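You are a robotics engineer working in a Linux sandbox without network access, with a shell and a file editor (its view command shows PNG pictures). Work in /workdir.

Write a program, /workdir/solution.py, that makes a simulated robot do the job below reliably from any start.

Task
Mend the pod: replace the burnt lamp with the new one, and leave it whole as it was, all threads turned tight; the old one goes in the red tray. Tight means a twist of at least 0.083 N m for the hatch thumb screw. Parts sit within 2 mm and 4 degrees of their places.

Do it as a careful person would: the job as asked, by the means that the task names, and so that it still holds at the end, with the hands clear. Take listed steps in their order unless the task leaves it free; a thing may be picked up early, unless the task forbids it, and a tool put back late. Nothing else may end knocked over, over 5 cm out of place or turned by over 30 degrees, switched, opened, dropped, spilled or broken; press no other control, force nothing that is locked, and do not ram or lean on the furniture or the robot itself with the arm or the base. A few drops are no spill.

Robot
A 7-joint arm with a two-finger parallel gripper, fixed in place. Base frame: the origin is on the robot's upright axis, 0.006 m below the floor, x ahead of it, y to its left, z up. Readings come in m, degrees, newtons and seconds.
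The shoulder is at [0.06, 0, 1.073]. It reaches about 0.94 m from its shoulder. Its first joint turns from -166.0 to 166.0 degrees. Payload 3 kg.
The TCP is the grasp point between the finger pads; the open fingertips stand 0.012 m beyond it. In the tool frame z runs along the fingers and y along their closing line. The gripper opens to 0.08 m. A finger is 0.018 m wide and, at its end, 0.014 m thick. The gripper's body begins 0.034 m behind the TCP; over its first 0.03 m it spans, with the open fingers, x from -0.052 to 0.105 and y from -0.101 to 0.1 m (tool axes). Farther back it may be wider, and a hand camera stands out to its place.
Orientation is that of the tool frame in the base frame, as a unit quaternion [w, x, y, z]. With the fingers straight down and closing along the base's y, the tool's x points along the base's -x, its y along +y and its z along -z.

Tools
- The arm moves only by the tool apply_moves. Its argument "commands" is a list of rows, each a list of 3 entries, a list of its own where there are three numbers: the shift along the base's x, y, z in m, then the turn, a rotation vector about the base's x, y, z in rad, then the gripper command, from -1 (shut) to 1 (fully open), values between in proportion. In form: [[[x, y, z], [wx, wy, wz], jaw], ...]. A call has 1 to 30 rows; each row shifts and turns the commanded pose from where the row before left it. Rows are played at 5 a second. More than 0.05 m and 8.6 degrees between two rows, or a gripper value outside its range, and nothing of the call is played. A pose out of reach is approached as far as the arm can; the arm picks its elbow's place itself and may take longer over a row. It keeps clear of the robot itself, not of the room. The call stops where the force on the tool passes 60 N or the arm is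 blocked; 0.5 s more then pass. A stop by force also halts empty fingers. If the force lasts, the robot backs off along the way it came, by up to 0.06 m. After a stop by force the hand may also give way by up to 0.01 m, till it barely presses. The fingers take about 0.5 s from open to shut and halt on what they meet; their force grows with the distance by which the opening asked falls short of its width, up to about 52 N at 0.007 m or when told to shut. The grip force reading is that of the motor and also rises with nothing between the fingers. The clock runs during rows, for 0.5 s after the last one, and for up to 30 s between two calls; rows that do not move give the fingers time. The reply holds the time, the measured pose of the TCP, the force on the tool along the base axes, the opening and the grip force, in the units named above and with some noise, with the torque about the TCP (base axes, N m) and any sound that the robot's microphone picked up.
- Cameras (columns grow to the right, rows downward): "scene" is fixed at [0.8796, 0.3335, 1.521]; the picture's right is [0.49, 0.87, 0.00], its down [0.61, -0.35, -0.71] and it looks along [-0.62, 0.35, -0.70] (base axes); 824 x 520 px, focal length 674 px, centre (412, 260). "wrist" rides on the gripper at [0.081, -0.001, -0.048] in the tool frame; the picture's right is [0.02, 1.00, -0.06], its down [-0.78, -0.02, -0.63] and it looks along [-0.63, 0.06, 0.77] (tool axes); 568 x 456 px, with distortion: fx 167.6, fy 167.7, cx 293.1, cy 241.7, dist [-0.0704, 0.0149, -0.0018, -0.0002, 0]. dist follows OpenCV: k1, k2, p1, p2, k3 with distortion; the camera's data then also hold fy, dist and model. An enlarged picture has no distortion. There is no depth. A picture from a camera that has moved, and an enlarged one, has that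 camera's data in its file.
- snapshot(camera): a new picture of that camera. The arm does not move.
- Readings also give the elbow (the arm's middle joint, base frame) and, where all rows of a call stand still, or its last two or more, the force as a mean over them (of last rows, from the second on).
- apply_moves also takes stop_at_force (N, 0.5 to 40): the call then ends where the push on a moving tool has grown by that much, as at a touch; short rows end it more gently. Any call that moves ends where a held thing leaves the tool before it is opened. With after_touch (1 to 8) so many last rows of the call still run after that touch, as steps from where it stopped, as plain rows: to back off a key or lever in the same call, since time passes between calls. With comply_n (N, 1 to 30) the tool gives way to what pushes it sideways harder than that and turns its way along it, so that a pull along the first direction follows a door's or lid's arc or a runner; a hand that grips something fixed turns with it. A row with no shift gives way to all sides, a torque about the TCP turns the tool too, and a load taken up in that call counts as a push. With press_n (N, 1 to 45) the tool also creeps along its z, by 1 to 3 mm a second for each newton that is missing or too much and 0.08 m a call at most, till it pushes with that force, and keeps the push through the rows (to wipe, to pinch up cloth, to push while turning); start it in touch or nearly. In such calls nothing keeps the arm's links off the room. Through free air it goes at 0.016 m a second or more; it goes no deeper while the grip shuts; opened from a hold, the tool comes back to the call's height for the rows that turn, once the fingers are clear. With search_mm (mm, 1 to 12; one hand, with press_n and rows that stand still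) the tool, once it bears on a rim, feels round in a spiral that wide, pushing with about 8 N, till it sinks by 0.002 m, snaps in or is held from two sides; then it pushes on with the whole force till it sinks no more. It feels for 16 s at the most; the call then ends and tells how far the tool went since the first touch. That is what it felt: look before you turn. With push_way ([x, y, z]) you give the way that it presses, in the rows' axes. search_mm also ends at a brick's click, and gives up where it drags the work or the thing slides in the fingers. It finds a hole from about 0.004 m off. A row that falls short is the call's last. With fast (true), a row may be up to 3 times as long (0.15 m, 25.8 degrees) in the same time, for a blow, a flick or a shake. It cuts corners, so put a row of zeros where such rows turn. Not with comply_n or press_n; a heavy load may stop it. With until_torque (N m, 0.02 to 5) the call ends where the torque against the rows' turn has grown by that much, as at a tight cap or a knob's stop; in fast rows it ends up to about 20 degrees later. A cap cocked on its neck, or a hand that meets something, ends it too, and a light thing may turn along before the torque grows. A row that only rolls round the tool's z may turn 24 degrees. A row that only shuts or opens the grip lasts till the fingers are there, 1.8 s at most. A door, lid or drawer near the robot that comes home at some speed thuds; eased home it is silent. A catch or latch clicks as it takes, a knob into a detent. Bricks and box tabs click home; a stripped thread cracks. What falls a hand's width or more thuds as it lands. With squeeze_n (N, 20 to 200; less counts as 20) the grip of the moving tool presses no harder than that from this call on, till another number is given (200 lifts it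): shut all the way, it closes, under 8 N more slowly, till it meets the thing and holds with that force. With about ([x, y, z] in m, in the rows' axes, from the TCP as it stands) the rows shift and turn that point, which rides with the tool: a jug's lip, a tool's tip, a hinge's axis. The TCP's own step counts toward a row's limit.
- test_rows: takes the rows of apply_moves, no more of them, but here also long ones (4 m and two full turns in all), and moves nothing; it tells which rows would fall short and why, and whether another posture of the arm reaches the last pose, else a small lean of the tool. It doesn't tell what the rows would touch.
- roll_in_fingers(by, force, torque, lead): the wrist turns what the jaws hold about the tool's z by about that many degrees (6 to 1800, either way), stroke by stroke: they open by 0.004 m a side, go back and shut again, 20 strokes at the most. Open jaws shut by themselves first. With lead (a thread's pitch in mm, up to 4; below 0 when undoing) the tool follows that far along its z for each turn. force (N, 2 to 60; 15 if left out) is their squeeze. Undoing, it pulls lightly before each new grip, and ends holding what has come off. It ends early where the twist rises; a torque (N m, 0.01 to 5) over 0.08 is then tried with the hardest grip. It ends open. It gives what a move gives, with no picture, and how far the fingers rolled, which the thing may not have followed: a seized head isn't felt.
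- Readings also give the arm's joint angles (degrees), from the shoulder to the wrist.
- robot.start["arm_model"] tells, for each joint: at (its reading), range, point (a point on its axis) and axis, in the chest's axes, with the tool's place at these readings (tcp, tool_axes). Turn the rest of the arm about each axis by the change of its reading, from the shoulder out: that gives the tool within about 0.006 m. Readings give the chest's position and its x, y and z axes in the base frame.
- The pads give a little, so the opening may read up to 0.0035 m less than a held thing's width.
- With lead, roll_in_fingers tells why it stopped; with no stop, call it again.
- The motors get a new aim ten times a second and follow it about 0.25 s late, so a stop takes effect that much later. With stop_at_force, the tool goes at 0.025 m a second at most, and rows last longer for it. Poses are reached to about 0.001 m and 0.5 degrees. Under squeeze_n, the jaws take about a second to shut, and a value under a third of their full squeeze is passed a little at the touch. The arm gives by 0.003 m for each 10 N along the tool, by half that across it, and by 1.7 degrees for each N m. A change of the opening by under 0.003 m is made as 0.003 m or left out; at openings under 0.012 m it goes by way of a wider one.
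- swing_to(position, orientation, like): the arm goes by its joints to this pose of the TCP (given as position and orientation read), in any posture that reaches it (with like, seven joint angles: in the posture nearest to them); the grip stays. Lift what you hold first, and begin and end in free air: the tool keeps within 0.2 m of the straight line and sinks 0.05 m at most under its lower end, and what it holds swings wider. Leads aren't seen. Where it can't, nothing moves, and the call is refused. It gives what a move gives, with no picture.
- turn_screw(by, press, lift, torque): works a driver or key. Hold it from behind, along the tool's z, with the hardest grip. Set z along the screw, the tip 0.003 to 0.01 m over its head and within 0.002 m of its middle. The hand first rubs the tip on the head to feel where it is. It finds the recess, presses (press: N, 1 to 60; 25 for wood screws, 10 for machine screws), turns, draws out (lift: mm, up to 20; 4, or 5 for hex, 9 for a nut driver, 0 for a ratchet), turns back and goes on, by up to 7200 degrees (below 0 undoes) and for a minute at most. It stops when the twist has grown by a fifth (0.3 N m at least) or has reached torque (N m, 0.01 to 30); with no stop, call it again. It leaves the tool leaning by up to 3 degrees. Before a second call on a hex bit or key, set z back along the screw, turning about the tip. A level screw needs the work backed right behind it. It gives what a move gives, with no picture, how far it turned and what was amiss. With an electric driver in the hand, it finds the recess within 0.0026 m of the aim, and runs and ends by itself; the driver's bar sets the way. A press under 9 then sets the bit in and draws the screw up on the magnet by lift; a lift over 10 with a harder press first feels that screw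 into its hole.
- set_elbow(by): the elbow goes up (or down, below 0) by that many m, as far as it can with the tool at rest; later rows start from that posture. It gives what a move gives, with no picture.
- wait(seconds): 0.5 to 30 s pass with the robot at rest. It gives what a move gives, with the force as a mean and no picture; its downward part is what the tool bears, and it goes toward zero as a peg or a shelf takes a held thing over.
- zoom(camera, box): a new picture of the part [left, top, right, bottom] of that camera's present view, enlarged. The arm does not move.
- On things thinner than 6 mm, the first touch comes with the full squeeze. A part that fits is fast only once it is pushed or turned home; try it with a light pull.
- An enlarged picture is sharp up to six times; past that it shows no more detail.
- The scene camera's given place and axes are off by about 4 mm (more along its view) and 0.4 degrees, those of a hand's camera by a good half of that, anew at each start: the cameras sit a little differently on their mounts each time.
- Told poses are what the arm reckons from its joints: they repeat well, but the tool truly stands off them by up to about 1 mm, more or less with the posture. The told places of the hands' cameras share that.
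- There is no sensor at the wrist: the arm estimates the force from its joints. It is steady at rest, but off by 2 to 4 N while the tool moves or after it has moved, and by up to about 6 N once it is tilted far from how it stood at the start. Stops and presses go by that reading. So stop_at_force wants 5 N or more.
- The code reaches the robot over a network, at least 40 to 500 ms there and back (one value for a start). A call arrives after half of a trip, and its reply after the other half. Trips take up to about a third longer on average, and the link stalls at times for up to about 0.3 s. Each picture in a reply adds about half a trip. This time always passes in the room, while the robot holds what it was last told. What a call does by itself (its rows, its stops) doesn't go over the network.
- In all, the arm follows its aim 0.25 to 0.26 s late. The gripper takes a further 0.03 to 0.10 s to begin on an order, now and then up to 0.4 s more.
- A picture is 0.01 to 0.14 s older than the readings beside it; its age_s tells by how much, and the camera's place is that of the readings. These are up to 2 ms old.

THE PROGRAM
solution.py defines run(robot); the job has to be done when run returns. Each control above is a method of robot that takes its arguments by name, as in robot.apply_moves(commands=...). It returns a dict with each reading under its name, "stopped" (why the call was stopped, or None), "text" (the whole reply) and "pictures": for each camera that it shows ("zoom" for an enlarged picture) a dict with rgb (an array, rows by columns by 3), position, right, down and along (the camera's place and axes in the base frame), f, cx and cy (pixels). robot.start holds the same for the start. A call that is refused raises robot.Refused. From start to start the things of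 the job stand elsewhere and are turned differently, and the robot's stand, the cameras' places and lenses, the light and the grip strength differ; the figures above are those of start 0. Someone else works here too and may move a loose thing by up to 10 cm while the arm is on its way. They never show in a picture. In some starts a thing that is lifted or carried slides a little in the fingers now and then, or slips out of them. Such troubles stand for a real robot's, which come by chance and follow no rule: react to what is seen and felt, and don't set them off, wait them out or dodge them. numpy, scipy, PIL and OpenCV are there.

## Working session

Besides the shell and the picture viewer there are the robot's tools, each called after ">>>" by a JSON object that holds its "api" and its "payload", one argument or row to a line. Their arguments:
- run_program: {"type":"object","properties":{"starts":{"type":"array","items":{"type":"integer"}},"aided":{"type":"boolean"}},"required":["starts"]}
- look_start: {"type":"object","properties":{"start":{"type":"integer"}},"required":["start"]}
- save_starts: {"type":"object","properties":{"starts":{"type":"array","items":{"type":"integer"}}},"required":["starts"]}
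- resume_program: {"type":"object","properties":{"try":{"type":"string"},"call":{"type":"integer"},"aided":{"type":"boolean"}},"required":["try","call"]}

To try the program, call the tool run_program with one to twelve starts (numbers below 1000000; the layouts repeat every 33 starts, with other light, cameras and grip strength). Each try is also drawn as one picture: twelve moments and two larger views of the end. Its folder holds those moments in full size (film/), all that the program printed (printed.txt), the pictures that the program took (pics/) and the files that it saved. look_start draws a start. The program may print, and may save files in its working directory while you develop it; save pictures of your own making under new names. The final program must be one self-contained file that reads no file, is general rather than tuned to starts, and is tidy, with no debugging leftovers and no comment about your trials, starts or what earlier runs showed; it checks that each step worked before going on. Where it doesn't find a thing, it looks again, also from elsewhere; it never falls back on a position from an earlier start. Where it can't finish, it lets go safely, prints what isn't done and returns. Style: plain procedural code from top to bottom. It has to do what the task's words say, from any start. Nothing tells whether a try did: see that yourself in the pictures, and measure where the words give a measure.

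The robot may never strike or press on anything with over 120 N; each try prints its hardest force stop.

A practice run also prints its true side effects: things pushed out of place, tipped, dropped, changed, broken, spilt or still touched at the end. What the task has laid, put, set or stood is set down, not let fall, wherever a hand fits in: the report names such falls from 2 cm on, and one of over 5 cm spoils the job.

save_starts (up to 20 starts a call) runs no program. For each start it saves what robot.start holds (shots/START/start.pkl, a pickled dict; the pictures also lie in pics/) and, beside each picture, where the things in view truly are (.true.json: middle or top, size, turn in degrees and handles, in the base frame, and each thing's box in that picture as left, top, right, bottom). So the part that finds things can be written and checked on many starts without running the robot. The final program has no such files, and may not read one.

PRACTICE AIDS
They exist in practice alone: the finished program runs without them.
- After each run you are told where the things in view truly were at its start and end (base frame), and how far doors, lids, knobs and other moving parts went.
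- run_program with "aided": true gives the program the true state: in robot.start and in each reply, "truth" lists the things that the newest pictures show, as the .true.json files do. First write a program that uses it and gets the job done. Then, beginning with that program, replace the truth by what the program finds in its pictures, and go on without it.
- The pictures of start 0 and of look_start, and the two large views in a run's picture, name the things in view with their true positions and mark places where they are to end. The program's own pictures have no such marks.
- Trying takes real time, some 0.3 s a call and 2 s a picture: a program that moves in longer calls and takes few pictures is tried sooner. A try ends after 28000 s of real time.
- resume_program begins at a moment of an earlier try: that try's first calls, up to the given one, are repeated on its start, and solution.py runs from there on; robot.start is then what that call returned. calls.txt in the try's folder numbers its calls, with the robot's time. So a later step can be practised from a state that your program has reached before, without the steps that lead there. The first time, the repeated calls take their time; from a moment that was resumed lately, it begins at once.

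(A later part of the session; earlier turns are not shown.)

View /workdir/pics/c.png

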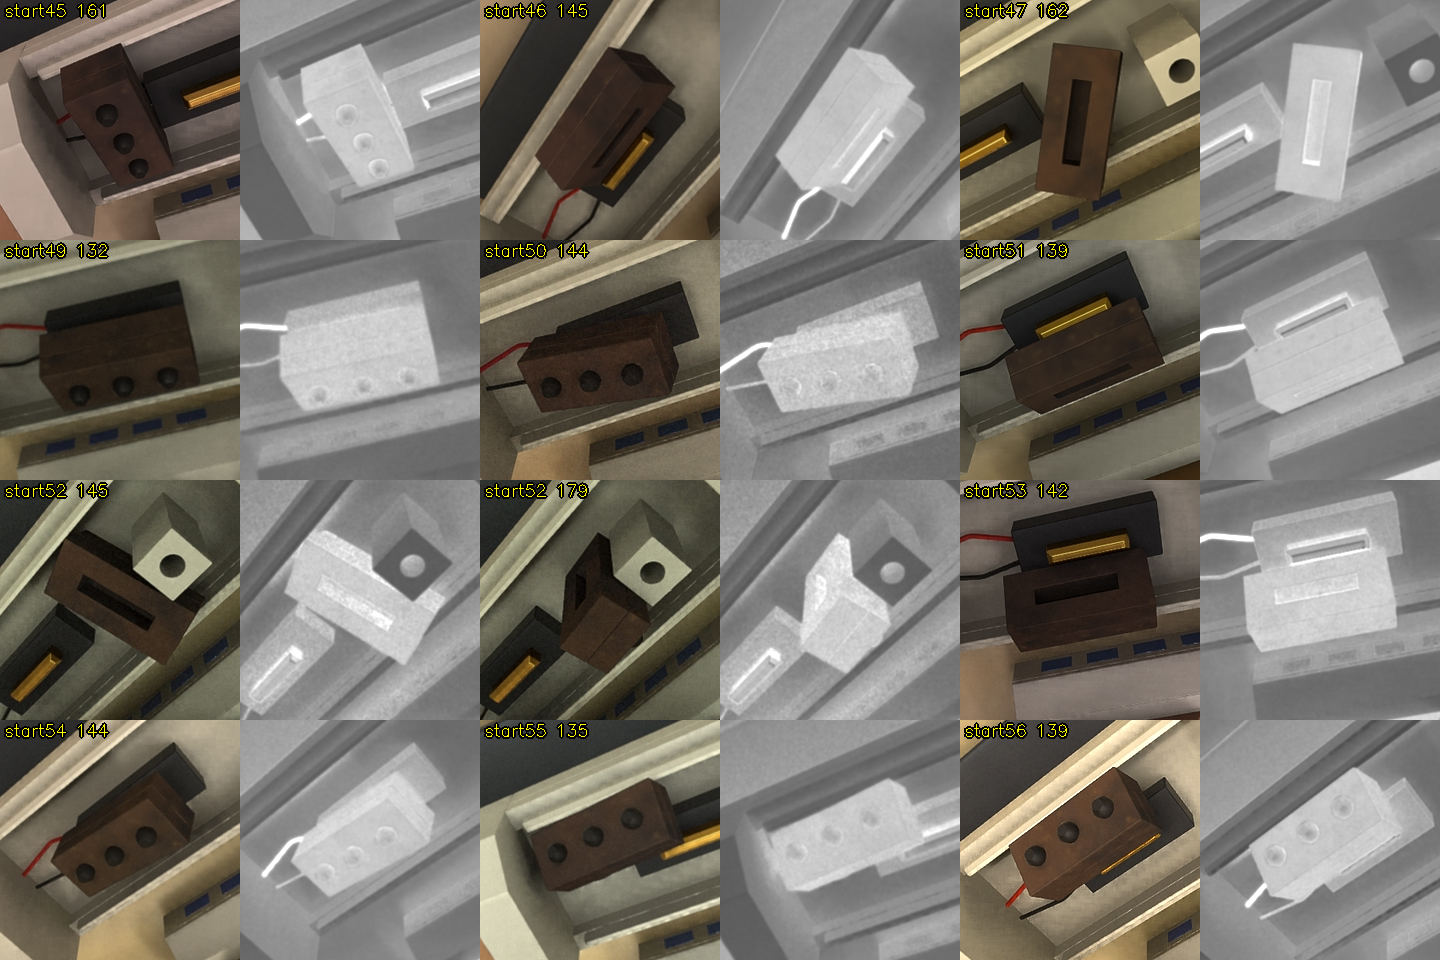

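```bash
cd /workdir && wc -l src/*.py && cat src/1_shapes.py src/2_vision.py
```

```text
  191 src/1_shapes.py
  214 src/2_vision.py
  148 src/3_motion.py
  378 src/4_find.py
  409 src/5_steps.py
 1340 total
"""Mend the pod: swap its burnt lamp for the new one and close it up again.

Things are found by their colours, then measured by fitting the outlines of
their parts to the pictures. Poses are 4 x 4 matrices in the base frame.
"""
import cv2
import numpy as np
from scipy.ndimage import gaussian_filter1d
from scipy.spatial.transform import Rotation

MM = 0.001
UP = np.array([0.0, 0.0, 1.0])
JOB = {}    # the robot, its last reading and what has been measured so far


# ---------------------------------------------------------------- geometry

def pose(position=(0, 0, 0), rotation=np.eye(3)):
    T = np.eye(4)
    T[:3, :3], T[:3, 3] = rotation, position
    return T


def turn(vector):
    return Rotation.from_rotvec(vector).as_matrix()


def turn_between(A, B):
    return Rotation.from_matrix(B[:3, :3] @ A[:3, :3].T).as_rotvec()


def nudge(step):
    return pose(step[:3], turn(step[3:6]))


def level_pose(position, yaw):
    return pose(position, turn(yaw * UP))


def raised(T, height):
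    return pose(height * UP) @ T


def swung(T, pivot, vector):
    return pose(pivot, turn(vector)) @ pose(-pivot) @ T


def inverse(T):
    return np.linalg.inv(T)


def carry(T, points):
    return np.asarray(points) @ T[:3, :3].T + T[:3, 3]


def length(vectors):
    return np.linalg.norm(vectors, axis=-1)


def yaw_of(T):
    return np.arctan2(T[1, 0], T[0, 0])


def tilt_of(T):
    return np.degrees(np.arccos(np.clip(T[2, 2], -1, 1)))


def apart(A, B):
    return length(A[:3, 3] - B[:3, 3])


def hidden_by(box, eye, points):
    """Whether the line from the eye to each point passes through the box."""
    way = points - eye + 1e-12
    a, b = (box.min(0) - eye) / way, (box.max(0) - eye) / way
    enter, leave = np.minimum(a, b).max(-1), np.maximum(a, b).min(-1)
    return (enter < leave) & (enter < 1) & (leave > 0)


# ------------------------------------------------------------------ shapes
# Given in mm; their common scale is measured on the pod. The pod's and the
# hatch's origin is the middle of the hatch's top, with x towards the nose.
# The origin of a lamp, the block or the tray is the middle of its foot.

def corners(xs, ys, zs):
    return np.array([[x, y, z] for x in xs for y in ys for z in zs]) * MM


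def both(value):
    return -value, value


def ring(x, radius, z, count=24):
    angles = np.arange(count) * 2 * np.pi / count
    return np.c_[x + radius * np.cos(angles), radius * np.sin(angles), np.full(count, z)] * MM


def part(tint, *points, facing=None, behind=()):
    """A convex part that has more of the tint than what is round it."""
    return {"tint": tint, "points": np.vstack(points), "facing": facing, "behind": behind}


def placed(parts, offset):
    return [dict(piece, points=piece["points"] + offset) for piece in parts]


def band(xs):
    parts = [part("red", corners(xs, both(13.63), [0]), facing=UP)]
    for side in both(1):
        knee = corners(xs, [side * 24.18], [-10.66])
        parts.append(part("red", corners(xs, [side * 13.63], [0]), knee, facing=(0, side * 0.7, 0.7)))
        parts.append(part("red", corners(xs, [side * 24.18], [-38]), knee, facing=(0, side, 0)))
    return parts


TINTS = {"red": (1, -1, 0), "yellow": (0.3, 0.7, -1), "green": (-1, 1, 0), "blue": (-1, 0, 1),
         "sky": (0, -1, 1), "pale": (-0.7, 0, 1), "dark": (-0.33, -0.34, -0.33), "dull": (-1, 0, 0)}
PAINT = {"white": (220, 210, 180), "brown": (165, 105, 70), "brass": (225, 160, 55),
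         "black": (48, 45, 42), "blue": (55, 100, 175), "wood": (200, 160, 108), "table": (85, 110, 85)}

HULL = corners((-112, 108), both(21), (-50, -4))
HULL_ROOM = corners((-136, 126), both(26), (-63, 1))
HANDLE_ROOM = corners((-44, 8), both(7), (1, 13))
SCREW_ROOM = corners((29, 45), both(8), (1, 17))
NOSE_BAND = band((65.05, 71.56))
STAND = [part("dark", corners((-81.88, 80.93), both(40.12), (-70.8, -62.1)), behind=[HULL_ROOM])]
POD = NOSE_BAND + band((-77.25, -70.87)) + STAND
HANDLE = [part("red", corners((-43.45, 7.92), both(6.08), [0]), corners((-42.75, -0.51), both(6.29), [12.14]),
               behind=[SCREW_ROOM])]
WINDOWS = [part("blue", corners((x, x + 11.29), [side * 24.07], (-22.23, -15.79)), facing=(0, side, 0))
           for side in both(1) for x in -46.63 + 17.34 * np.arange(4)]
POST = [part("dark", ring(36.75, 2.52, -5.31), facing=UP)]
SOCKET = [part("dark", corners(both(17.24), both(6.69), (-7.5, 0))),
          part("yellow", corners(both(9.47), both(1.74), (0, 4.3)), corners(both(7.88), both(0.3), [6.5]))]
SCREW = [part("yellow", ring(0, 7.62, -7.4), ring(0, 7.62, -0.8), ring(0, 6.9, 0))]
LAMP_BODY = corners(both(17.22), both(7.57), (0, 12.25))
BULBS = [part("sky", ring(x, 2.7, 12.25, 12), ring(x, 2.3, 14.8, 12), ring(x, 1.2, 16.4, 12))
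         for x in (-10.61, 0, 10.61)]
NEW_LAMP = [part("green", LAMP_BODY)] + BULBS
BURNT_LAMP = [part("dull", LAMP_BODY)]
BURNT_IN_BAY = [part("dark", LAMP_BODY), part("red", LAMP_BODY)]
SHELL = [part("pale", corners(both(56.5), both(13.5), [0]), corners(both(56.5), both(24), (-24.7, -10.6)),
              behind=[corners((side * 50, side * 60), both(26), (-30, 2)) for side in both(1)])]

SCREW_TOP = np.array([37.0, 0, 11.2]) * MM      # in the pod, screwed home
SEAT = np.array([-15.26, 0, -23.2]) * MM        # the lamp's foot in the pod
LAMP_MIDDLE = np.array([0, 0, 6.1]) * MM
LAMP_TOP = np.array([0, 0, 16.4]) * MM
BOARD_TOP = np.array([0, 0, -73.2]) * MM        # under the pod
BOARD_THICKNESS = 8.5 * MM
HATCH_DEPTH = 24.7 * MM
HANDLE_WIDTH, SCREW_WIDTH = 12.4 * MM, 15.2 * MM
LAMP_WIDTH, LAMP_LENGTH = 15.1 * MM, 34.4 * MM
THREAD_PITCH = 0.8 * MM
TIGHT = 0.1                                     # N m, a fifth over what the task asks
FINGERTIP = 12.7 * MM                           # beyond the TCP
HATCH = HANDLE + WINDOWS + SHELL
HELD_HATCH = HATCH + placed(SCREW, SCREW_TOP)

# For finding a thing: spots of colour to start from, and points with their paint.
POD_LOOKS = {
    "seeds": [("blue", np.array([116, 0, -14]) * MM)],
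    "solid": HULL,
    "marks": [("white", corners((-83, -63, 60, 79), (-8, 0, 8), [0])),
              ("white", corners((-100, 95), (-6, 0, 6), [-3])),
              ("brown", corners((-74, 68.3), (-8, 0, 8), [0])),
              ("black", corners(np.linspace(-72, 72, 7), both(35), [-62])),
              ("black", corners((-129, -123), both(5), [-13])),
              ("blue", corners((114, 118), both(4), [-15])),
              ("wood", corners(np.linspace(-100, 100, 7), both(52), [-73]))]}
HATCH_MARKS = [("white", corners(np.linspace(-50, 50, 6), both(17), [-3])),
               ("white", corners((19, 53), [0], [0])),
               ("brown", corners(np.linspace(-38, -4, 6), [0], [10])),
               ("brass", ring(37, 2, 10, 4))]
SHUT_POD_LOOKS = {
    "seeds": POD_LOOKS["seeds"] + [("yellow", SCREW_TOP - 3 * MM * UP)],
    "solid": HULL,
    "marks": POD_LOOKS["marks"] + HATCH_MARKS}
HATCH_CLOSE_LOOKS = {
    "solid": corners(both(56), both(26), (-12, -9)),
    "marks": HATCH_MARKS + [("white", corners((-52, 19), both(9), [0])),
                            ("white", corners((-52, -32, -15, 2, 25, 50), both(24), [-19])),
                            ("brown", corners((-40, 0), both(3.5), [6])),
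                            ("blue", corners(-41 + 17.34 * np.arange(4), both(24), [-19]))]}


def hatch_looks(ground):
    return {"seeds": [("red", np.array([-19, 0, 8]) * MM), ("yellow", SCREW_TOP - 3 * MM * UP)],
            "solid": corners(both(56), both(22), (-24, -7)),
            "marks": HATCH_MARKS + [(ground, corners(np.linspace(-50, 50, 5), both(31), [-24.7])),
                                    (ground, corners(both(68), both(12), [-24.7]))]}


# ---------------------------------------------------------------- pictures

def view_of(picture, on_hand):
    rgb = cv2.GaussianBlur(np.asarray(picture["rgb"], np.float32), (0, 0), 0.8)
    return {"told": pose(picture["position"], np.c_[picture["right"], picture["down"], picture["along"]]),
            "focal": np.array([picture["f"], picture.get("fy", picture["f"])], float),
            "centre": np.array([picture["cx"], picture["cy"]]) - 0.5,
            "dist": picture.get("dist"),
            "log": np.log(rgb + 12),
            "hand": hand() if on_hand else None,
            "width": JOB["reading"]["width"]}


def camera_of(view):
    return view["told"] if view["hand"] is None else view["told"] @ JOB["mount"]


def pixels(view, points, camera=None):
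    seen = carry(inverse(camera_of(view) if camera is None else camera), points)
    flat = seen[..., :2] / np.maximum(seen[..., 2:], 1e-4)
    if view["dist"] is not None:
        square = (flat ** 2).sum(-1, keepdims=True).clip(0, 4)
        flat = flat * (1 + view["dist"][0] * square + view["dist"][1] * square ** 2)
    return flat * view["focal"] + view["centre"]


def on_level(view, uv, height):
    """Where the rays through these pixels come down to that height."""
    bent = flat = (np.asarray(uv, float) - view["centre"]) / view["focal"]
    for _ in range(0 if view["dist"] is None else 12):
        square = (flat ** 2).sum(-1, keepdims=True).clip(0, 4)
        flat = bent / (1 + view["dist"][0] * square + view["dist"][1] * square ** 2)
    camera = camera_of(view)
    way = flat @ camera[:3, :2].T + camera[:3, 2]
    return camera[:3, 3] + way * ((height - camera[2, 3]) / np.minimum(way[..., 2], -1e-3))[..., None]


def in_picture(view, uv, margin=0):
    rows, columns = view["log"].shape[:2]
    return (uv >= margin).all(-1) & (uv <= [columns - 1 - margin, rows - 1 - margin]).all(-1)


def colours_at(view, uv):
    grid = uv.clip(-10, 5000).astype(np.float32).reshape(-1, uv.shape[-2], 2)
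    found = cv2.remap(view["log"], grid, None, cv2.INTER_LINEAR, borderMode=cv2.BORDER_REPLICATE)
    return found.reshape(uv.shape[:-1] + (3,))


def hand_boxes(width):
    """The fingers, the gripper's body and its camera as boxes in the tool frame."""
    half = width / 2 / MM
    pads = [corners(both(9.5), (side * half, side * (half + 15)), (-9, 12.7)) for side in both(1)]
    shanks = [corners(both(10.5), (side * (half + 5), side * (half + 27)), (-34, -5)) for side in both(1)]
    return pads + shanks + [corners(both(30), both(102), (-150, -36)), corners((-52, 0), both(21), (-150, -38)),
                            corners((0, 106), both(24), (-100, -33))]


def behind_hand(view, points):
    if view["hand"] is None:
        return np.zeros(points.shape[:-1], bool)
    to_tool = inverse(view["hand"])
    eye, points = carry(to_tool, camera_of(view)[:3, 3]), carry(to_tool, points)
    return np.any([hidden_by(box, eye, points) for box in hand_boxes(view["width"] - 1.5 * MM)[:5]], 0)


def spots(view, tint, count=30):
    """The pixels where a patch stands out most by this tint."""
    image = view["log"] @ np.float32(TINTS[tint])
    blurs = [cv2.GaussianBlur(image, (0, 0), sigma) for sigma in (2, 4, 8, 16, 32)]
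    best = np.max([fine - coarse for fine, coarse in zip(blurs, blurs[1:])], 0)
    rows, columns = np.nonzero(best == cv2.dilate(best, np.ones((9, 9))))
    order = np.argsort(-best[rows, columns])[:count]
    return np.c_[columns, rows][order]


def likeness(view, looks, places, turns):
    """How well the picture agrees with a thing's paint, for many poses of it (1 at best)."""
    blend = np.array([[0.2, 1, 0], [0.2, -1, 1], [0.2, 0, -1]])
    marks = np.vstack([points for _, points in looks["marks"]]) * JOB["size"]
    paint = np.log([np.add(PAINT[name], 12) for name, points in looks["marks"] for _ in points]) @ blend
    uv = pixels(view, places[..., None, :] + marks @ np.swapaxes(turns, -1, -2))
    eye = (camera_of(view)[:3, 3] - places)[..., None, :] @ turns
    open_to_view = ~hidden_by(looks["solid"] * JOB["size"], eye, marks)
    weight = (open_to_view & in_picture(view, uv))[..., None] + 1e-9
    found = colours_at(view, uv) @ blend
    found, paint = (weight * (c - (weight * c).sum(-2, keepdims=True) / weight.sum(-2, keepdims=True))
                    for c in (found, paint))
    match = 2 * (found * paint).sum((-1, -2)) / ((found ** 2 + paint ** 2).sum((-1, -2)) + 1e-6)
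    return match * np.sqrt(weight.sum((-1, -2)) / np.maximum(open_to_view.sum(-1), 1))


def search(view, looks, heights):
    """Likely poses of an upright thing with its origin at one of the heights: (likeness, pose), best first."""
    turns = turn(np.radians(np.arange(0, 360, 6))[:, None] * UP)
    found = []
    for tint, anchor in looks["seeds"]:
        anchor = anchor * JOB["size"]
        for uv in spots(view, tint):
            places = on_level(view, uv, np.asarray(heights) + anchor[2])[:, None] - turns @ anchor
            score = likeness(view, looks, places, turns)
            i, j = np.unravel_index(score.argmax(), score.shape)
            found.append((score[i, j], pose(places[i, j], turns[j])))
    found.sort(key=lambda item: -item[0])
    return sorted((polish([view], looks, T, (3 * MM, 3 * MM, 0, 0, 0, 0.05)) for _, T in found[:6]),
                  key=lambda item: -item[0])


def polish(views, looks, T, spreads, count=300):
    """Moves a pose to where it looks most alike, by about the spreads: x, y, height along the sight, three turns."""
    dice = np.random.default_rng(0)
    sight = T[:3, 3] - camera_of(views[0])[:3, 3]
    places, turns, best = T[None, :3, 3], T[None, :3, :3], [0]
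    for narrowing in (1, 0.7, 0.5, 0.35, 0.25, 0.15, 0.1):
        steps = dice.normal(0, narrowing, (count, 6)) * spreads
        steps[:len(best)] = 0
        places = places[np.resize(best, count)] + steps[:, :3] * [1, 1, 0] + steps[:, 2:3] * sight / sight[2]
        turns = turns[np.resize(best, count)] @ turn(steps[:, 3:])
        score = np.mean([likeness(view, looks, places, turns) for view in views], 0)
        best = np.argsort(-score)[:count // 100]
    return score[best[0]], pose(places[best[0]], turns[best[0]])


def outline(view, T, piece):
    """Points on the visible outline of a part (in the thing's frame), with their outward normals in the picture."""
    camera, points = camera_of(view), piece["points"] * JOB["size"]
    eye = carry(inverse(T), camera[:3, 3])
    towards = eye - points.mean(0)
    if carry(inverse(camera) @ T, points)[:, 2].min() < 0.01 or (
            piece["facing"] is not None and towards @ piece["facing"] < 0.25 * length(towards)):
        return np.zeros((0, 3)), np.zeros((0, 2))
    uv = pixels(view, carry(T, points))
    order = cv2.convexHull(uv.astype(np.float32), returnPoints=False)[:, 0]
    samples, normals = [np.zeros((0, 3))], [np.zeros((0, 2))]
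    for i, j in zip(order, np.roll(order, -1)):
        side = uv[j] - uv[i]
        if length(side) > 1.5:
            count = int(np.clip(length(side) / 6, 1, 16))
            samples.append(points[i] + (np.arange(count)[:, None] + 0.5) / count * (points[j] - points[i]))
            normals.append(np.tile([side[1], -side[0]] / length(side), (count, 1)))
    samples, normals = np.vstack(samples), np.vstack(normals)
    seen = in_picture(view, pixels(view, carry(T, samples)), 4) & ~behind_hand(view, carry(T, samples))
    for box in piece["behind"]:
        seen &= ~hidden_by(box * JOB["size"], eye, samples)
    return samples[seen], normals[seen]


def edges(view, T, parts, reach):
    """For each outline point the nearest strong edge: points, normals, edge pixels, found or not, pixels a metre."""
    result = []
    for piece in parts:
        samples, normals = outline(view, T, piece)
        if not len(samples):
            continue
        uv = pixels(view, carry(T, samples))
        scale = view["focal"][0] / length(carry(T, samples) - camera_of(view)[:3, 3])
        span = int(max(4, reach * scale.mean())) + 2
        steps = np.arange(-span, span + 0.1, 0.5)
        profile = colours_at(view, uv[:, None] + normals[:, None] * steps[:, None]) @ np.float32(TINTS[piece["tint"]])
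        fall = -6 * gaussian_filter1d(profile, 1.5, order=1, mode="nearest")
        peak = np.argmax((fall * (1 - 0.5 * (steps / span) ** 2))[:, 1:-1], 1) + 1
        before, top, after = (fall[np.arange(len(peak)), peak + k] for k in (-1, 0, 1))
        at = steps[peak] + np.clip(0.25 * (before - after) / np.minimum(before - 2 * top + after, -1e-6), -0.75, 0.75)
        result.append((samples, normals, uv + normals * at[:, None], (top > 0.08) & (np.abs(at) < span - 1), scale))
    return [np.concatenate(column) for column in zip(*result)]


# How freely a fit may shift (m) and turn (rad) a thing along and about its own axes.
FIXED = (1e-7,) * 6
UPRIGHT_SHIFT = (1e-7, 1e-7, 0.01, 1e-6, 1e-6, 1e-6)
IN_FINGERS = (0.01, 0.001, 0.01, 0.001, 0.02, 0.005)
SLIDES = (0.01, 0.01, 1e-6, 1e-6, 1e-6, 0.1)
STANDS = (0.01, 0.01, 0.01, 1e-6, 1e-6, 0.1)
TUMBLES = (0.01, 0.01, 0.01, 0.1, 0.1, 0.1)


def fit(views, T, parts, freedom, reach=4 * MM, calibrate=False):
    """Moves a pose till the parts' outlines lie on the pictures' edges; gives it and the share that then do.

    With calibrate, the hand camera's seat and the things' size are fitted along with it.
    """
    count = 13 if calibrate else 6
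    stiffness = 1 / np.r_[freedom, [0.5 * MM] * 3, [0.001] * 3, 0.01][:count] ** 2
    moved, share = np.zeros(count), 0.0
    for width in np.r_[np.geomspace(reach, 0.7 * MM, 7), 0.7 * MM, 0.7 * MM]:
        slopes, misses, scales, total = [], [], [], 0
        for view in views:
            columns = edges(view, T, parts, width)
            if not columns:
                continue
            total += len(columns[0])
            samples, normals, targets, _, scale = (column[columns[3]] for column in columns)
            tried = []
            for step in np.vstack([np.zeros(13), 1e-6 * np.eye(13)[:count]]):
                uv = pixels(view, carry(T @ nudge(step), samples * (1 + step[12])), camera_of(view) @ nudge(step[6:]))
                tried.append(((uv - targets) * normals).sum(1))
            misses.append(tried[0])
            slopes.append((np.array(tried[1:]) - tried[0]).T / 1e-6)
            scales.append(scale)
        if sum(map(len, misses)) < 8:
            return T, 0.0
        slopes, misses, scales = np.vstack(slopes), np.concatenate(misses), np.concatenate(scales)
        step = np.zeros(count)
        for k in range(10):
            weighted = slopes.T / (1 + ((misses + slopes @ step) / np.maximum(0.5, width * scales * 0.65 ** k)) ** 2)
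            step = -np.linalg.solve(weighted @ slopes + np.diag(stiffness), weighted @ misses + stiffness * moved)
        T = T @ nudge(step)
        moved[:6] += step[:6]
        if calibrate:
            JOB["mount"] = JOB["mount"] @ nudge(step[6:])
            JOB["size"] *= 1 + step[12]
        share = (np.abs(misses + slopes @ step) < np.maximum(1.0, 0.35 * MM * scales)).sum() / total
    return T, share
```

```bash
cd /workdir && cat src/3_motion.py src/4_find.py
```

```text
# ------------------------------------------------------------------ moving

def call(control, **arguments):
    JOB["reading"] = getattr(JOB["robot"], control)(**arguments)
    JOB["heard"] += "".join(line for line in JOB["reading"]["text"].splitlines() if "heard" in line)
    return JOB["reading"]


def hand():
    w, x, y, z = JOB["reading"]["orientation"]
    return pose(JOB["reading"]["position"], Rotation.from_quat([x, y, z, w]).as_matrix())


def fingers_down(position, yaw):
    """The tool upright, with its x (the camera's side) at this yaw."""
    return pose(position, turn(yaw * UP) @ np.diag([1.0, -1.0, -1.0]))


def outward(position):
    way = (position - JOB["shoulder"]) * [1, 1, 0]
    return way / length(way)


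def bearing(position):
    return np.arctan2(*outward(position)[1::-1])


def spare_reach(T):
    """How much farther the arm could stretch at this pose of the tool."""
    wrist = T[:3, 3] - 0.207 * T[:3, 2] - JOB["shoulder"]
    along = wrist @ T[:3, 2]
    return 0.716 - np.hypot(along, length(wrist - along * T[:3, 2]) - 0.088)


def leaned(T, most=30):
    """The pose with the fingers pointing outward just enough for the arm to reach it."""
    for _ in range(4 * most):
        if spare_reach(T) < 0:
            T = swung(T, T[:3, 3], np.radians(0.25) * np.cross(outward(T[:3, 3]), UP))
    return T


def pulled_in(T):
    for _ in range(200):
        if spare_reach(T) < 0:
            T = pose(-2 * MM * outward(T[:3, 3])) @ T
    return T


def lean_and_yaw(T):
    """The tool's lean as a rotation vector, and its yaw in the range that the last joint can follow."""
    axis = np.cross(-UP, T[:3, 2])
    lean = axis * np.arctan2(length(axis), -T[2, 2]) / max(length(axis), 1e-9)
    wound = np.radians(JOB["reading"]["joint angles"][6] - JOB["wrist middle"])
    lowest = yaw_of(hand()) + wound + bearing(T[:3, 3]) - bearing(hand()[:3, 3]) - np.pi
    return lean, lowest + (yaw_of(turn(-lean) @ T[:3, :3]) - lowest) % (2 * np.pi)


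def wrist_allows(T):
    return not 15 < np.degrees(lean_and_yaw(T)[1] - bearing(T[:3, 3])) % 360 < 75


def follow(poses, rest=0, **options):
    """Plays one row a pose, and rest still rows; False where a force or the arm's reach ended it early."""
    poses = list(poses) + [poses[-1]] * rest
    for first in range(0, len(poses), 30):
        batch = poses[first:first + 30]
        rows = [[(B[:3, 3] - A[:3, 3]).tolist(), turn_between(A, B).tolist(), JOB["jaw"]]
                for A, B in zip([JOB["aim"]] + batch, batch)]
        reading = call("apply_moves", commands=rows, **options)
        cut_short = bool(reading["stopped"]) or "out of reach" in reading["text"]
        JOB["aim"] = hand() if cut_short or "press_n" in options else batch[-1]
        if cut_short:
            return False
    return True


def path(start, goal, step):
    (lean0, yaw0), (lean1, yaw1) = lean_and_yaw(start), lean_and_yaw(goal)
    count = int(max(apart(start, goal) / step, (abs(yaw1 - yaw0) + length(lean1 - lean0)) / 0.13)) + 1
    return [pose(start[:3, 3] + t * (goal[:3, 3] - start[:3, 3]), turn(lean0 + t * (lean1 - lean0)))
            @ fingers_down((0, 0, 0), yaw0 + t * (yaw1 - yaw0)) for t in np.arange(1, count + 1) / count]


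def move(goal, step=0.02, rest=1):
    return follow(path(JOB["aim"], goal, step), rest)


def feel(goal, step=1.5 * MM, force=6):
    """Moves slowly to the goal; True where it touched something on the way."""
    return not follow(path(JOB["aim"], goal, step), stop_at_force=force)


def settle(goal, within=0.3 * MM):
    """Moves to a pose in free air and works off the small error that the joints' friction leaves."""
    for _ in range(5):
        if not move(goal, rest=2) or (apart(hand(), goal) < within and length(turn_between(hand(), goal)) < 0.006):
            break
        JOB["aim"] = pose(goal[:3, 3] + 0.45 * (hand()[:3, 3] - goal[:3, 3]),
                          turn(0.45 * turn_between(goal, hand())) @ goal[:3, :3])


def travel(goal, headroom=0.05):
    """Goes up over the pod's top, across, and down to the goal."""
    height = JOB["pod"][2, 3] + headroom
    start, poses = JOB["aim"], []
    for corner in [raised(T, max(0.0, height - T[2, 3])) for T in (start, goal)] + [goal]:
        poses += [pulled_in(T) for T in path(start, corner, 0.025)]
        start = corner
    return follow(poses + path(poses[-1], goal, 0.025), rest=1)


def open_to(width):
    JOB["jaw"] = float(min(1.0, width / 0.04 - 1))
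    follow([JOB["aim"]], rest=1)


def shut():
    JOB["jaw"] = -1.0
    follow([JOB["aim"]], rest=1, squeeze_n=20)
    follow([JOB["aim"]], rest=1, squeeze_n=200)


def press(force):
    follow([JOB["aim"]] * 6, press_n=force)


def empty():
    return JOB["jaw"] > -1 or JOB["reading"]["width"] < 4 * MM


def holds(width):
    return -4 * MM < JOB["reading"]["width"] - width * JOB["size"] < 2.5 * MM


def snapshot(camera):
    return view_of(JOB["robot"].snapshot(camera=camera)["pictures"][camera], camera == "wrist")


def close_up(point, radius):
    """An enlarged picture from the hand camera of what lies round a point."""
    lens = dict(JOB["lens"], told=hand() @ inverse(JOB["lens"]["hand"]) @ JOB["lens"]["told"])
    half = np.clip(lens["focal"][0] * radius / length(point - camera_of(lens)[:3, 3]), 40, 180)
    u, v = pixels(lens, point).clip(half, np.array(lens["log"].shape[1::-1]) - half)
    box = [int(u - half), int(v - half), int(u + half), int(v + half)]
    return view_of(JOB["robot"].zoom(camera="wrist", box=box)["pictures"]["zoom"], True)


# ---------------------------------------------------------- finding things

def on(T, point):
    """The pose T shifted to a point of its shape."""
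    return T @ pose(np.asarray(point) * JOB["size"])


def over_pod(x, y, z, yaw=0):
    """The tool upright at a place given in mm from the pod's origin, turned by yaw degrees from its nose."""
    return fingers_down(carry(JOB["pod"], np.array([x, y, z]) * MM), yaw_of(JOB["pod"]) + np.radians(yaw))


def board_height():
    return on(JOB["pod"], BOARD_TOP)[2, 3]


def grounds():
    return [("wood", board_height()), ("table", board_height() - BOARD_THICKNESS)]


def overview(point, height=0.19):
    """A wide picture from high over a point, with the camera on the robot's side."""
    above = np.r_[point[:2], JOB["pod"][2, 3] + height] + 0.02 * outward(point)
    travel(pulled_in(fingers_down(above, bearing(point) - np.radians(160))), headroom=0.1)
    return snapshot("wrist")


def two_views(point, radius):
    views = []
    for yaw in bearing(point) - np.radians([130, 20]):
        above = np.r_[point[:2], JOB["pod"][2, 3] + 0.05]
        travel(pulled_in(fingers_down(above, yaw) @ pose((-0.03, 0, 0))))
        views.append(close_up(point, radius))
    return views


def lookouts(point):
    return [point] + [carry(JOB["pod"], (x, y, 0)) for x, y in ((0.2, -0.08), (0, -0.1), (-0.2, -0.04), (0, 0.1))]


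def spot_pod():
    """The shut pod's pose to a few mm, from the scene camera and then from above."""
    for attempt in range(5):
        if attempt:
            aside = swung(JOB["aim"], JOB["shoulder"], 0.35 * attempt * (-1) ** attempt * UP)
            move(pose((0.4 - length((aside[:3, 3] - JOB["shoulder"])[:2])) * outward(aside[:3, 3])) @ aside)
        for camera in ("scene", "wrist"):
            first = snapshot(camera)
            T = search(first, SHUT_POD_LOOKS, camera_of(first)[2, 3] - np.geomspace(0.15, 1.4, 45))[0][1]
            score, JOB["pod"] = polish([first], SHUT_POD_LOOKS, T, (3 * MM, 3 * MM, 15 * MM, 0, 0, 0.05))
            if score < 0.8:
                continue
            second = overview(JOB["pod"][:3, 3])
            T = search(second, SHUT_POD_LOOKS, JOB["pod"][2, 3] + np.linspace(-0.06, 0.06, 13))[0][1]
            score, JOB["pod"] = polish([second], SHUT_POD_LOOKS, T, (3 * MM, 3 * MM, 4 * MM, 0, 0, 0.05))
            if score > 0.8:
                return True
    return False


def survey():
    """Measures the shut pod from all sides, which also gives its size and the hand camera's true seat."""
    parts = POD + HANDLE + WINDOWS + placed(SCREW, SCREW_TOP)
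    for _ in range(3):
        JOB.update(mount=np.eye(4), size=1.0)
        if not spot_pod():
            return False
        views = [close_up(JOB["pod"][:3, 3] - 0.03 * UP, 0.13)]
        for x, y, z, yaw, pitch in ((20, 0, 55, -180, 0), (0, 0, 45, -90, 0), (0, -30, 50, -90, -25),
                                    (0, 0, 45, 45, 0), (-50, 0, 80, 0, 0), (0, 0, 45, 0, 0)):
            T = pulled_in(over_pod(x, y, z, yaw) @ pose(rotation=turn((0, np.radians(pitch), 0))))
            if wrist_allows(T):
                move(T, rest=2)
                views.append(close_up(carry(JOB["pod"], (0.012, 0, 0)), 0.065))
            if len(views) == 2:
                JOB["pod"] = fit(views, JOB["pod"], parts, STANDS, 12 * MM)[0]
        for reach in (8 * MM, 3 * MM):
            JOB["pod"] = fit(views, JOB["pod"], parts, STANDS, reach, calibrate=True)[0]
        if min(fit([view], JOB["pod"], parts, FIXED, MM)[1] for view in views) > 0.5:
            JOB["leaflet"] = leaflet_points(overview(JOB["pod"][:3, 3]))
            return True
        move(raised(JOB["aim"], 0.15))
    return False


def see_pod(parts, x=0, y=0):
    """Goes over the pod and measures where it stands now; searches for it where it has been moved."""
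    last = JOB["pod"]
    for lookout in lookouts(last[:3, 3]):
        travel(pulled_in(over_pod(x, y, 60 if JOB["jaw"] == -1 else 45)))
        if follow_pod(parts):
            return True
        found = [T for score, T in search(overview(lookout), POD_LOOKS, [last[2, 3]])
                 if score > 0.6 and apart(T, last) < 0.16 and length(turn_between(last, T)) < 1.5]
        JOB["pod"] = found[0] if found else last
    JOB["pod"] = last
    return False


def follow_pod(parts):
    """Measures the pod from where the hand is, if it has shifted by no more than a few mm."""
    JOB["view"] = close_up(carry(JOB["pod"], (0.012, 0, 0)), 0.075)
    T, share = max((fit([JOB["view"]], JOB["pod"], POD + parts, SLIDES, reach) for reach in (2 * MM, 7 * MM)),
                   key=lambda result: result[1])
    if share > 0.55:
        JOB["pod"] = T
    return share > 0.55


def nose_shift():
    """How far the band at the pod's nose, which shows past a held hatch, has moved; endless where it is gone."""
    T, share = fit([close_up(carry(JOB["pod"], (0.04, 0, 0)), 0.06)], JOB["pod"], NOSE_BAND, SLIDES, 3 * MM)
    return apart(on(T, (0.068, 0, 0)), on(JOB["pod"], (0.068, 0, 0))) if share > 0.5 else np.inf


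def see_screw(view):
    """How far the thumb screw's top is above where it sits when screwed home, or None."""
    fits = [fit([view], raised(on(JOB["pod"], SCREW_TOP), height), SCREW, UPRIGHT_SHIFT, 2 * MM)
            for height in np.arange(0, 13, 3) * MM]
    T, share = max(fits, key=lambda result: result[1])
    return T[2, 3] - on(JOB["pod"], SCREW_TOP)[2, 3] if share > 0.5 else None


def chroma(view, points):
    colours = colours_at(view, pixels(view, points))
    return np.stack([colours[..., 0] - colours[..., 1], colours[..., 1] - colours[..., 2]], -1)


def off_wood(view, points):
    """How the colour at these points differs from that of the board round the pod."""
    wood = chroma(view, carry(JOB["pod"], corners(np.linspace(-120, 120, 25), (-70, -60, -50, 50), [-73])))
    return chroma(view, points) - np.median(wood, 0)


def behind_pod(view, points):
    to_pod = inverse(JOB["pod"])
    eye, points = carry(to_pod, camera_of(view)[:3, 3]), carry(to_pod, points)
    return hidden_by(HULL_ROOM * 1.1, eye, points) | hidden_by(corners(both(90), both(45), (-80, -60)), eye, points)


def behind_leaflet(view, point):
    way = camera_of(view)[:3, 3] - point
    return (length(np.cross(JOB["leaflet"] - point, way / length(way))) < 8 * MM).any()


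def leaflet_points(view):
    """Points on the leaflet: a steep wall from where its paper begins behind the pod."""
    away = JOB["pod"][:3, 1] * np.sign(JOB["pod"][:3, 1] @ outward(JOB["pod"][:3, 3]))
    points = [np.zeros((0, 3))]
    for x in np.arange(-0.3, 0.35, 0.008):
        line = on(JOB["pod"], BOARD_TOP + (x, 0, -BOARD_THICKNESS))[:3, 3] + np.arange(0.02, 0.3, 0.002)[:, None] * away
        tint = off_wood(view, line)
        paper = (tint[:, 0] > -0.33) & (tint[:, 0] < 0) & (tint[:, 1] < -0.17) & ~behind_pod(view, line)
        starts = np.nonzero(np.convolve(paper, np.ones(7), "valid") == 7)[0]
        if len(starts):
            points.append(line[starts[0]] + np.arange(0, 0.2, 0.01)[:, None] * (UP + 0.35 * away))
    return np.vstack(points)


def patches(view, mask, near, lengths, widths):
    """The mask's patches of that size (mm) on the level of a point, nearest first: (pose, half sides)."""
    found = []
    for shape in cv2.findContours(mask.astype(np.uint8), cv2.RETR_EXTERNAL, cv2.CHAIN_APPROX_NONE)[0]:
        if len(shape) > 12 and in_picture(view, shape, 1).all():
            middle, sides, angle = cv2.minAreaRect(np.float32(on_level(view, shape[:, 0], near[2])[:, :2] / MM))
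            if lengths[0] < max(sides) < lengths[1] and widths[0] < min(sides) < widths[1]:
                T = level_pose(np.r_[np.array(middle) * MM, near[2]], np.radians(angle + 90 * (sides[1] > sides[0])))
                found.append((T, np.sort(sides)[::-1] * MM / 2))
    return sorted(found, key=lambda item: length(item[0][:3, 3] - near))


def see_tray(view):
    """Notes the pose of the red tray's rim and its half sides, where the picture shows them."""
    near = np.r_[JOB["pod"][:2, 3], board_height() + 12 * MM]
    for T, half_sides in patches(view, view["log"] @ np.float32(TINTS["red"]) > 0.85, near, (70, 125), (55, 105)):
        if apart(T, JOB["pod"]) < 0.6:
            JOB["tray"], JOB["tray sides"] = T, half_sides
            return True
    return False


def find_tray():
    near = JOB["tray"][:3, 3] if "tray" in JOB else JOB["pod"][:3, 3]
    return any(see_tray(overview(lookout)) for lookout in lookouts(near))


def in_bay(point):
    return (np.abs(carry(inverse(JOB["pod"]), point)) < np.array([58, 24, 35]) * MM * JOB["size"]).all()


def lamp_parts(point, burnt):
    return (BURNT_IN_BAY if in_bay(point) else BURNT_LAMP) if burnt else NEW_LAMP


def lamp_patches(view, near, burnt):
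    """The patches on a point's level that have a lamp's colour and size, the likeliest first."""
    red, green, blue = np.moveaxis(view["log"], -1, 0)
    if burnt:
        masks = [(np.abs(red - green - 0.4) < 0.3) & (red < np.log(level)) for level in (70, 90, 115)]
    else:
        masks = [(green - red > level) & (green - blue > level - 0.15) for level in (0.55, 0.42, 0.3, 0.15)]
    masks = [cv2.morphologyEx(mask.astype(np.uint8), cv2.MORPH_CLOSE, np.ones((3, 3))) for mask in masks]
    found = [item for mask in masks for item in patches(view, mask, near, (24, 55), (10, 32))]
    return sorted(found, key=lambda item: length(item[0][:3, 3] - near)) if burnt else found


def measure_lamp(views, near, burnt):
    """The pose of a lamp that two pictures show, however it lies, and the share of its outline that fits."""
    found = [[item for item in lamp_patches(view, near, burnt) if length(item[0][:3, 3] - near) < 0.025] for view in views]
    if not all(found):
        return None, 0.0
    largest = [max(each, key=lambda item: item[1].prod())[0] for each in found]
    eyes = [camera_of(view)[:3, 3] for view in views]
    ways = [T[:3, 3] - eye for T, eye in zip(largest, eyes)]
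    along = np.linalg.lstsq(np.c_[ways[0], -ways[1]], eyes[1] - eyes[0], rcond=None)[0][0]
    middle = level_pose(eyes[0] + along * ways[0], yaw_of(largest[0]))
    parts = lamp_parts(middle[:3, 3], burnt)
    upright = fit(views, on(middle, -LAMP_MIDDLE), parts, STANDS)
    tumbled = max((fit(views, on(middle @ pose(rotation=turn((angle, 0, 0))), -LAMP_MIDDLE), parts, TUMBLES)
                   for angle in np.radians((-45, 0, 45, 90) if burnt else np.arange(0, 360, 45))),
                  key=lambda result: result[1])
    return upright if upright[1] > tumbled[1] - 0.12 else tumbled


def clutter_points(views, near):
    """Points on what stands round a place and is redder than the board, such as the screw's block."""
    points = np.r_[near[:2], board_height()] + corners(np.arange(-50, 51, 2), np.arange(-50, 51, 2), (6, 11, 15))
    inside = np.ones(len(points), bool)
    for view in views:
        red = chroma(view, points)[:, 0]
        inside &= in_picture(view, pixels(view, points)) & (red > np.median(np.r_[red[red > 0], 0.2]) + 0.11)
    return points[inside]


def find_lamp(near, burnt):
    """The pose of a lamp, wherever it is, or None."""
    for lookout in lookouts(near):
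        view = overview(lookout, 0.13)
        places = [T[:3, 3] for T, _ in lamp_patches(view, np.r_[near[:2], board_height() + 5 * MM], burnt)
                  if spare_reach(leaned(fingers_down(T[:3, 3], 0))) >= 0 and not behind_leaflet(view, T[:3, 3])]
        seat = on(JOB["pod"], SEAT + LAMP_MIDDLE)[:3, 3]
        inside = [T[:3, 3] for T, _ in lamp_patches(view, seat, burnt) if in_bay(T[:3, 3])]
        places = inside + [seat] + places if in_bay(np.r_[near[:2], seat[2]]) else places[:1] + inside + places
        for _ in range(3):
            if places:
                views = two_views(places[0], 0.055)
                T, share = measure_lamp(views, places[0], burnt)
                if share > 0.45:
                    JOB["clutter"] = clutter_points(views, T[:3, 3])
                    return T
                places = [place for place in places if length(place - places[0]) > 0.02]
    return None


def measure_hatch(views, guess):
    """The pose of the hatch near that one, upright or askew, or None."""
    best, most = fit(views, level_pose(guess[:3, 3], yaw_of(guess)), HATCH, STANDS, 6 * MM)
    if most > 0.85:
        return best
    for roll in (0, -0.6, 0.6):
        T = polish(views, HATCH_CLOSE_LOOKS, guess @ nudge((0, 0, 0, roll, 0, 0)), (0.01, 0.015, 0.02, 0.3, 0.1, 0.1), 4000)[1]
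        T, share = fit(views, T, HATCH, TUMBLES)
        if share > most + 0.05:
            best, most = T, share
    return best if most > 0.5 else None


def find_hatch(last):
    """The pose of the hatch, which was last over about that place, on the pod or beside it; or None."""
    x, y, _ = carry(inverse(JOB["pod"]), last[:3, 3])
    guesses = [level_pose(np.r_[last[:2, 3], board_height() + HATCH_DEPTH], yaw_of(last)),
               JOB["pod"] @ pose((0, np.clip(y, -0.02, 0.02), 0))]
    for guess in guesses[::-1] if np.hypot(x, y) < 0.045 else guesses:
        T = measure_hatch(two_views(guess[:3, 3] - 8 * MM * UP, 0.085), guess)
        if T is not None:
            return T
    for lookout in lookouts(last[:3, 3]):
        view = overview(lookout)
        found = [item for name, height in grounds() for item in search(view, hatch_looks(name), [height + HATCH_DEPTH])]
        guess = max(found, key=lambda item: item[0] - behind_leaflet(view, item[1][:3, 3]))[1]
        T = measure_hatch(two_views(guess[:3, 3] - 8 * MM * UP, 0.085), guess)
        if T is not None:
            return T
    return None


# ------------------------------------------------------- room for the hand

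def filled(T, half_length, half_width, low, high):
    axes = [np.linspace(a, b, int((b - a) / (5 * MM)) + 2) / MM
            for a, b in (both(half_length), both(half_width), (low, high))]
    return carry(T, corners(*axes))


def obstacles():
    """Points on the open pod and on the other things that the hand must keep off."""
    xs = np.r_[np.linspace(-135, -57, 18), np.linspace(-55, 55, 20), np.linspace(57, 126, 20)][:, None]
    radii = 1.06 * np.interp(xs, (-135, -115, -114, -83, 81, 109, 110, 120, 126), (16, 12, 18, 24.2, 24.2, 18, 15, 10, 0))
    angles = np.radians(np.arange(-20, 201, 12))
    heights = np.minimum(radii * np.sin(angles) - 25, np.where(np.abs(xs) < 56, -17, 0))
    hull = np.stack(np.broadcast_arrays(xs, radii * np.cos(angles), heights), -1).reshape(-1, 3) * MM
    stand = corners(np.linspace(-82, 82, 30), both(40), (-70, -62))
    post = corners((31, 43), both(6), [-5])
    points = [carry(JOB["pod"], np.vstack([hull, stand, post]) * JOB["size"]), JOB["leaflet"], JOB["clutter"]]
    if "tray" in JOB:
        points.append(filled(JOB["tray"], *JOB["tray sides"], 2 * MM, 3 * MM))
    if "hatch" in JOB:
        points.append(filled(JOB["hatch"], 58 * MM, 25 * MM, -20 * MM, 0))
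        points.append(filled(JOB["hatch"], 46 * MM, 8 * MM, 12 * MM, 13 * MM))
    return np.vstack(points)


def gap_to(boxes, T, points):
    local = carry(inverse(T), points)
    return min(np.maximum(box.min(0) - local, local - box.max(0)).max(1).min() for box in boxes)


def free_spot(half_length, half_width, tool_height, wishes):
    """A pose on bare board near one of the wishes (x, y, yaw in the pod's frame) with room for the hand."""
    view, points = overview(JOB["pod"][:3, 3]), obstacles()
    footprint = corners(np.linspace(-half_length - 5, half_length + 5, 17),
                        np.linspace(-half_width - 5, half_width + 5, 9), [0])
    body = corners(both(half_length), both(half_width), (0, 40))
    options = []
    for x, y, yaw in wishes:
        for shift in corners(np.arange(-60, 61, 10), np.arange(-60, 61, 4), [0]):
            T = on(JOB["pod"], BOARD_TOP) @ level_pose(np.array([x, y, 0]) * MM + shift, np.radians(yaw))
            stains = (length(off_wood(view, carry(T, footprint)) * [1, 0.6]) - 0.17).clip(0, 0.3)
            options.append((stains.mean() * 20 + length(shift) + 0.3 * length(T[:2, 3] - JOB["shoulder"][:2]), T))
    for _, T in sorted(options, key=lambda item: item[0]):
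        tool = fingers_down(T[:3, 3] + tool_height * UP, yaw_of(T))
        if (spare_reach(tool) > 0 and wrist_allows(tool) and gap_to([body], T, points) > 6 * MM
                and gap_to(hand_boxes(0.045), tool, points) > 6 * MM):
            return T
    return None


def hatch_grip(hatch):
    """The tool's pose at the handle, slanting with the hatch as far as there is room for the hand; or None."""
    handle, boxes, points = on(hatch, (-8 * MM, 0, 7 * MM)), np.array(hand_boxes(0.026)), obstacles()
    slant = np.arctan2(hatch[2, 1], hatch[2, 2])
    for less in np.clip(slant, -0.6, 0.6) * np.linspace(0, 1, 7):
        T = leaned(handle @ pose(rotation=turn((-less, 0, 0))) @ fingers_down((0, 0, 7.4 * MM), 0))
        if wrist_allows(T) and gap_to(boxes[4:], T, points) > 0 and carry(T, boxes)[..., 2].min() > board_height():
            return T
    return None


def lamp_spot():
    return free_spot(25, 25, 19 * MM, [(-180, -105, 0), (-130, -105, -90), (130, -105, -90), (180, -105, 0)])


def lamp_grip(lamp):
    """The least awkward pose of the tool for taking a lamp that lies about, and the width it meets; or None."""
    points, options = obstacles(), []
    foot = np.r_[on(lamp, LAMP_MIDDLE)[:2, 3], carry(lamp, LAMP_BODY * JOB["size"])[:, 2].min()]
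    dice = np.random.default_rng(0)
    for quarter in range(4):
        width, along = np.roll([LAMP_WIDTH, LAMP_LENGTH], quarter)
        boxes = np.array(hand_boxes(width * JOB["size"] + 8 * MM))
        tries = dice.uniform(-1, 1, (2500, 5)) * (dice.uniform(size=(2500, 5)) < [0.7, 0.3, 0.7, 0.6, 0.5])
        for shift, sink, pitch, roll, yaw in tries * [min(along / 2 - 2 * MM, 12 * MM), 3 * MM, 0.8, 0.3, 0.25]:
            T = (fingers_down(foot, yaw_of(lamp) + quarter * np.pi / 2) @ pose((shift, 0, abs(sink) - 6.5 * MM))
                 @ pose(rotation=turn((roll, 0, yaw)) @ turn((0, pitch, 0))) @ pose((0, 0, -FINGERTIP)))
            lift = max(0.0, foot[2] + 1.5 * MM - carry(T, boxes)[..., 2].min())
            cost = quarter % 2 + np.abs([shift, sink, lift, pitch, roll, yaw]) @ [30, 50, 150, 2, 5, 3]
            if lift < 2 * MM + 6 * MM * abs(pitch) and spare_reach(T) > 0:
                options.append((cost, raised(T, lift), width, boxes))
    best, least = None, np.inf
    for cost, T, width, boxes in sorted(options, key=lambda item: item[0]):
        if cost < least and wrist_allows(T):
            gap = gap_to(boxes, T, points)
            cost += max(0.0, 3 - gap / MM)
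            if gap > -2 * MM and cost < least:
                best, least = (T, width), cost
    return best
```

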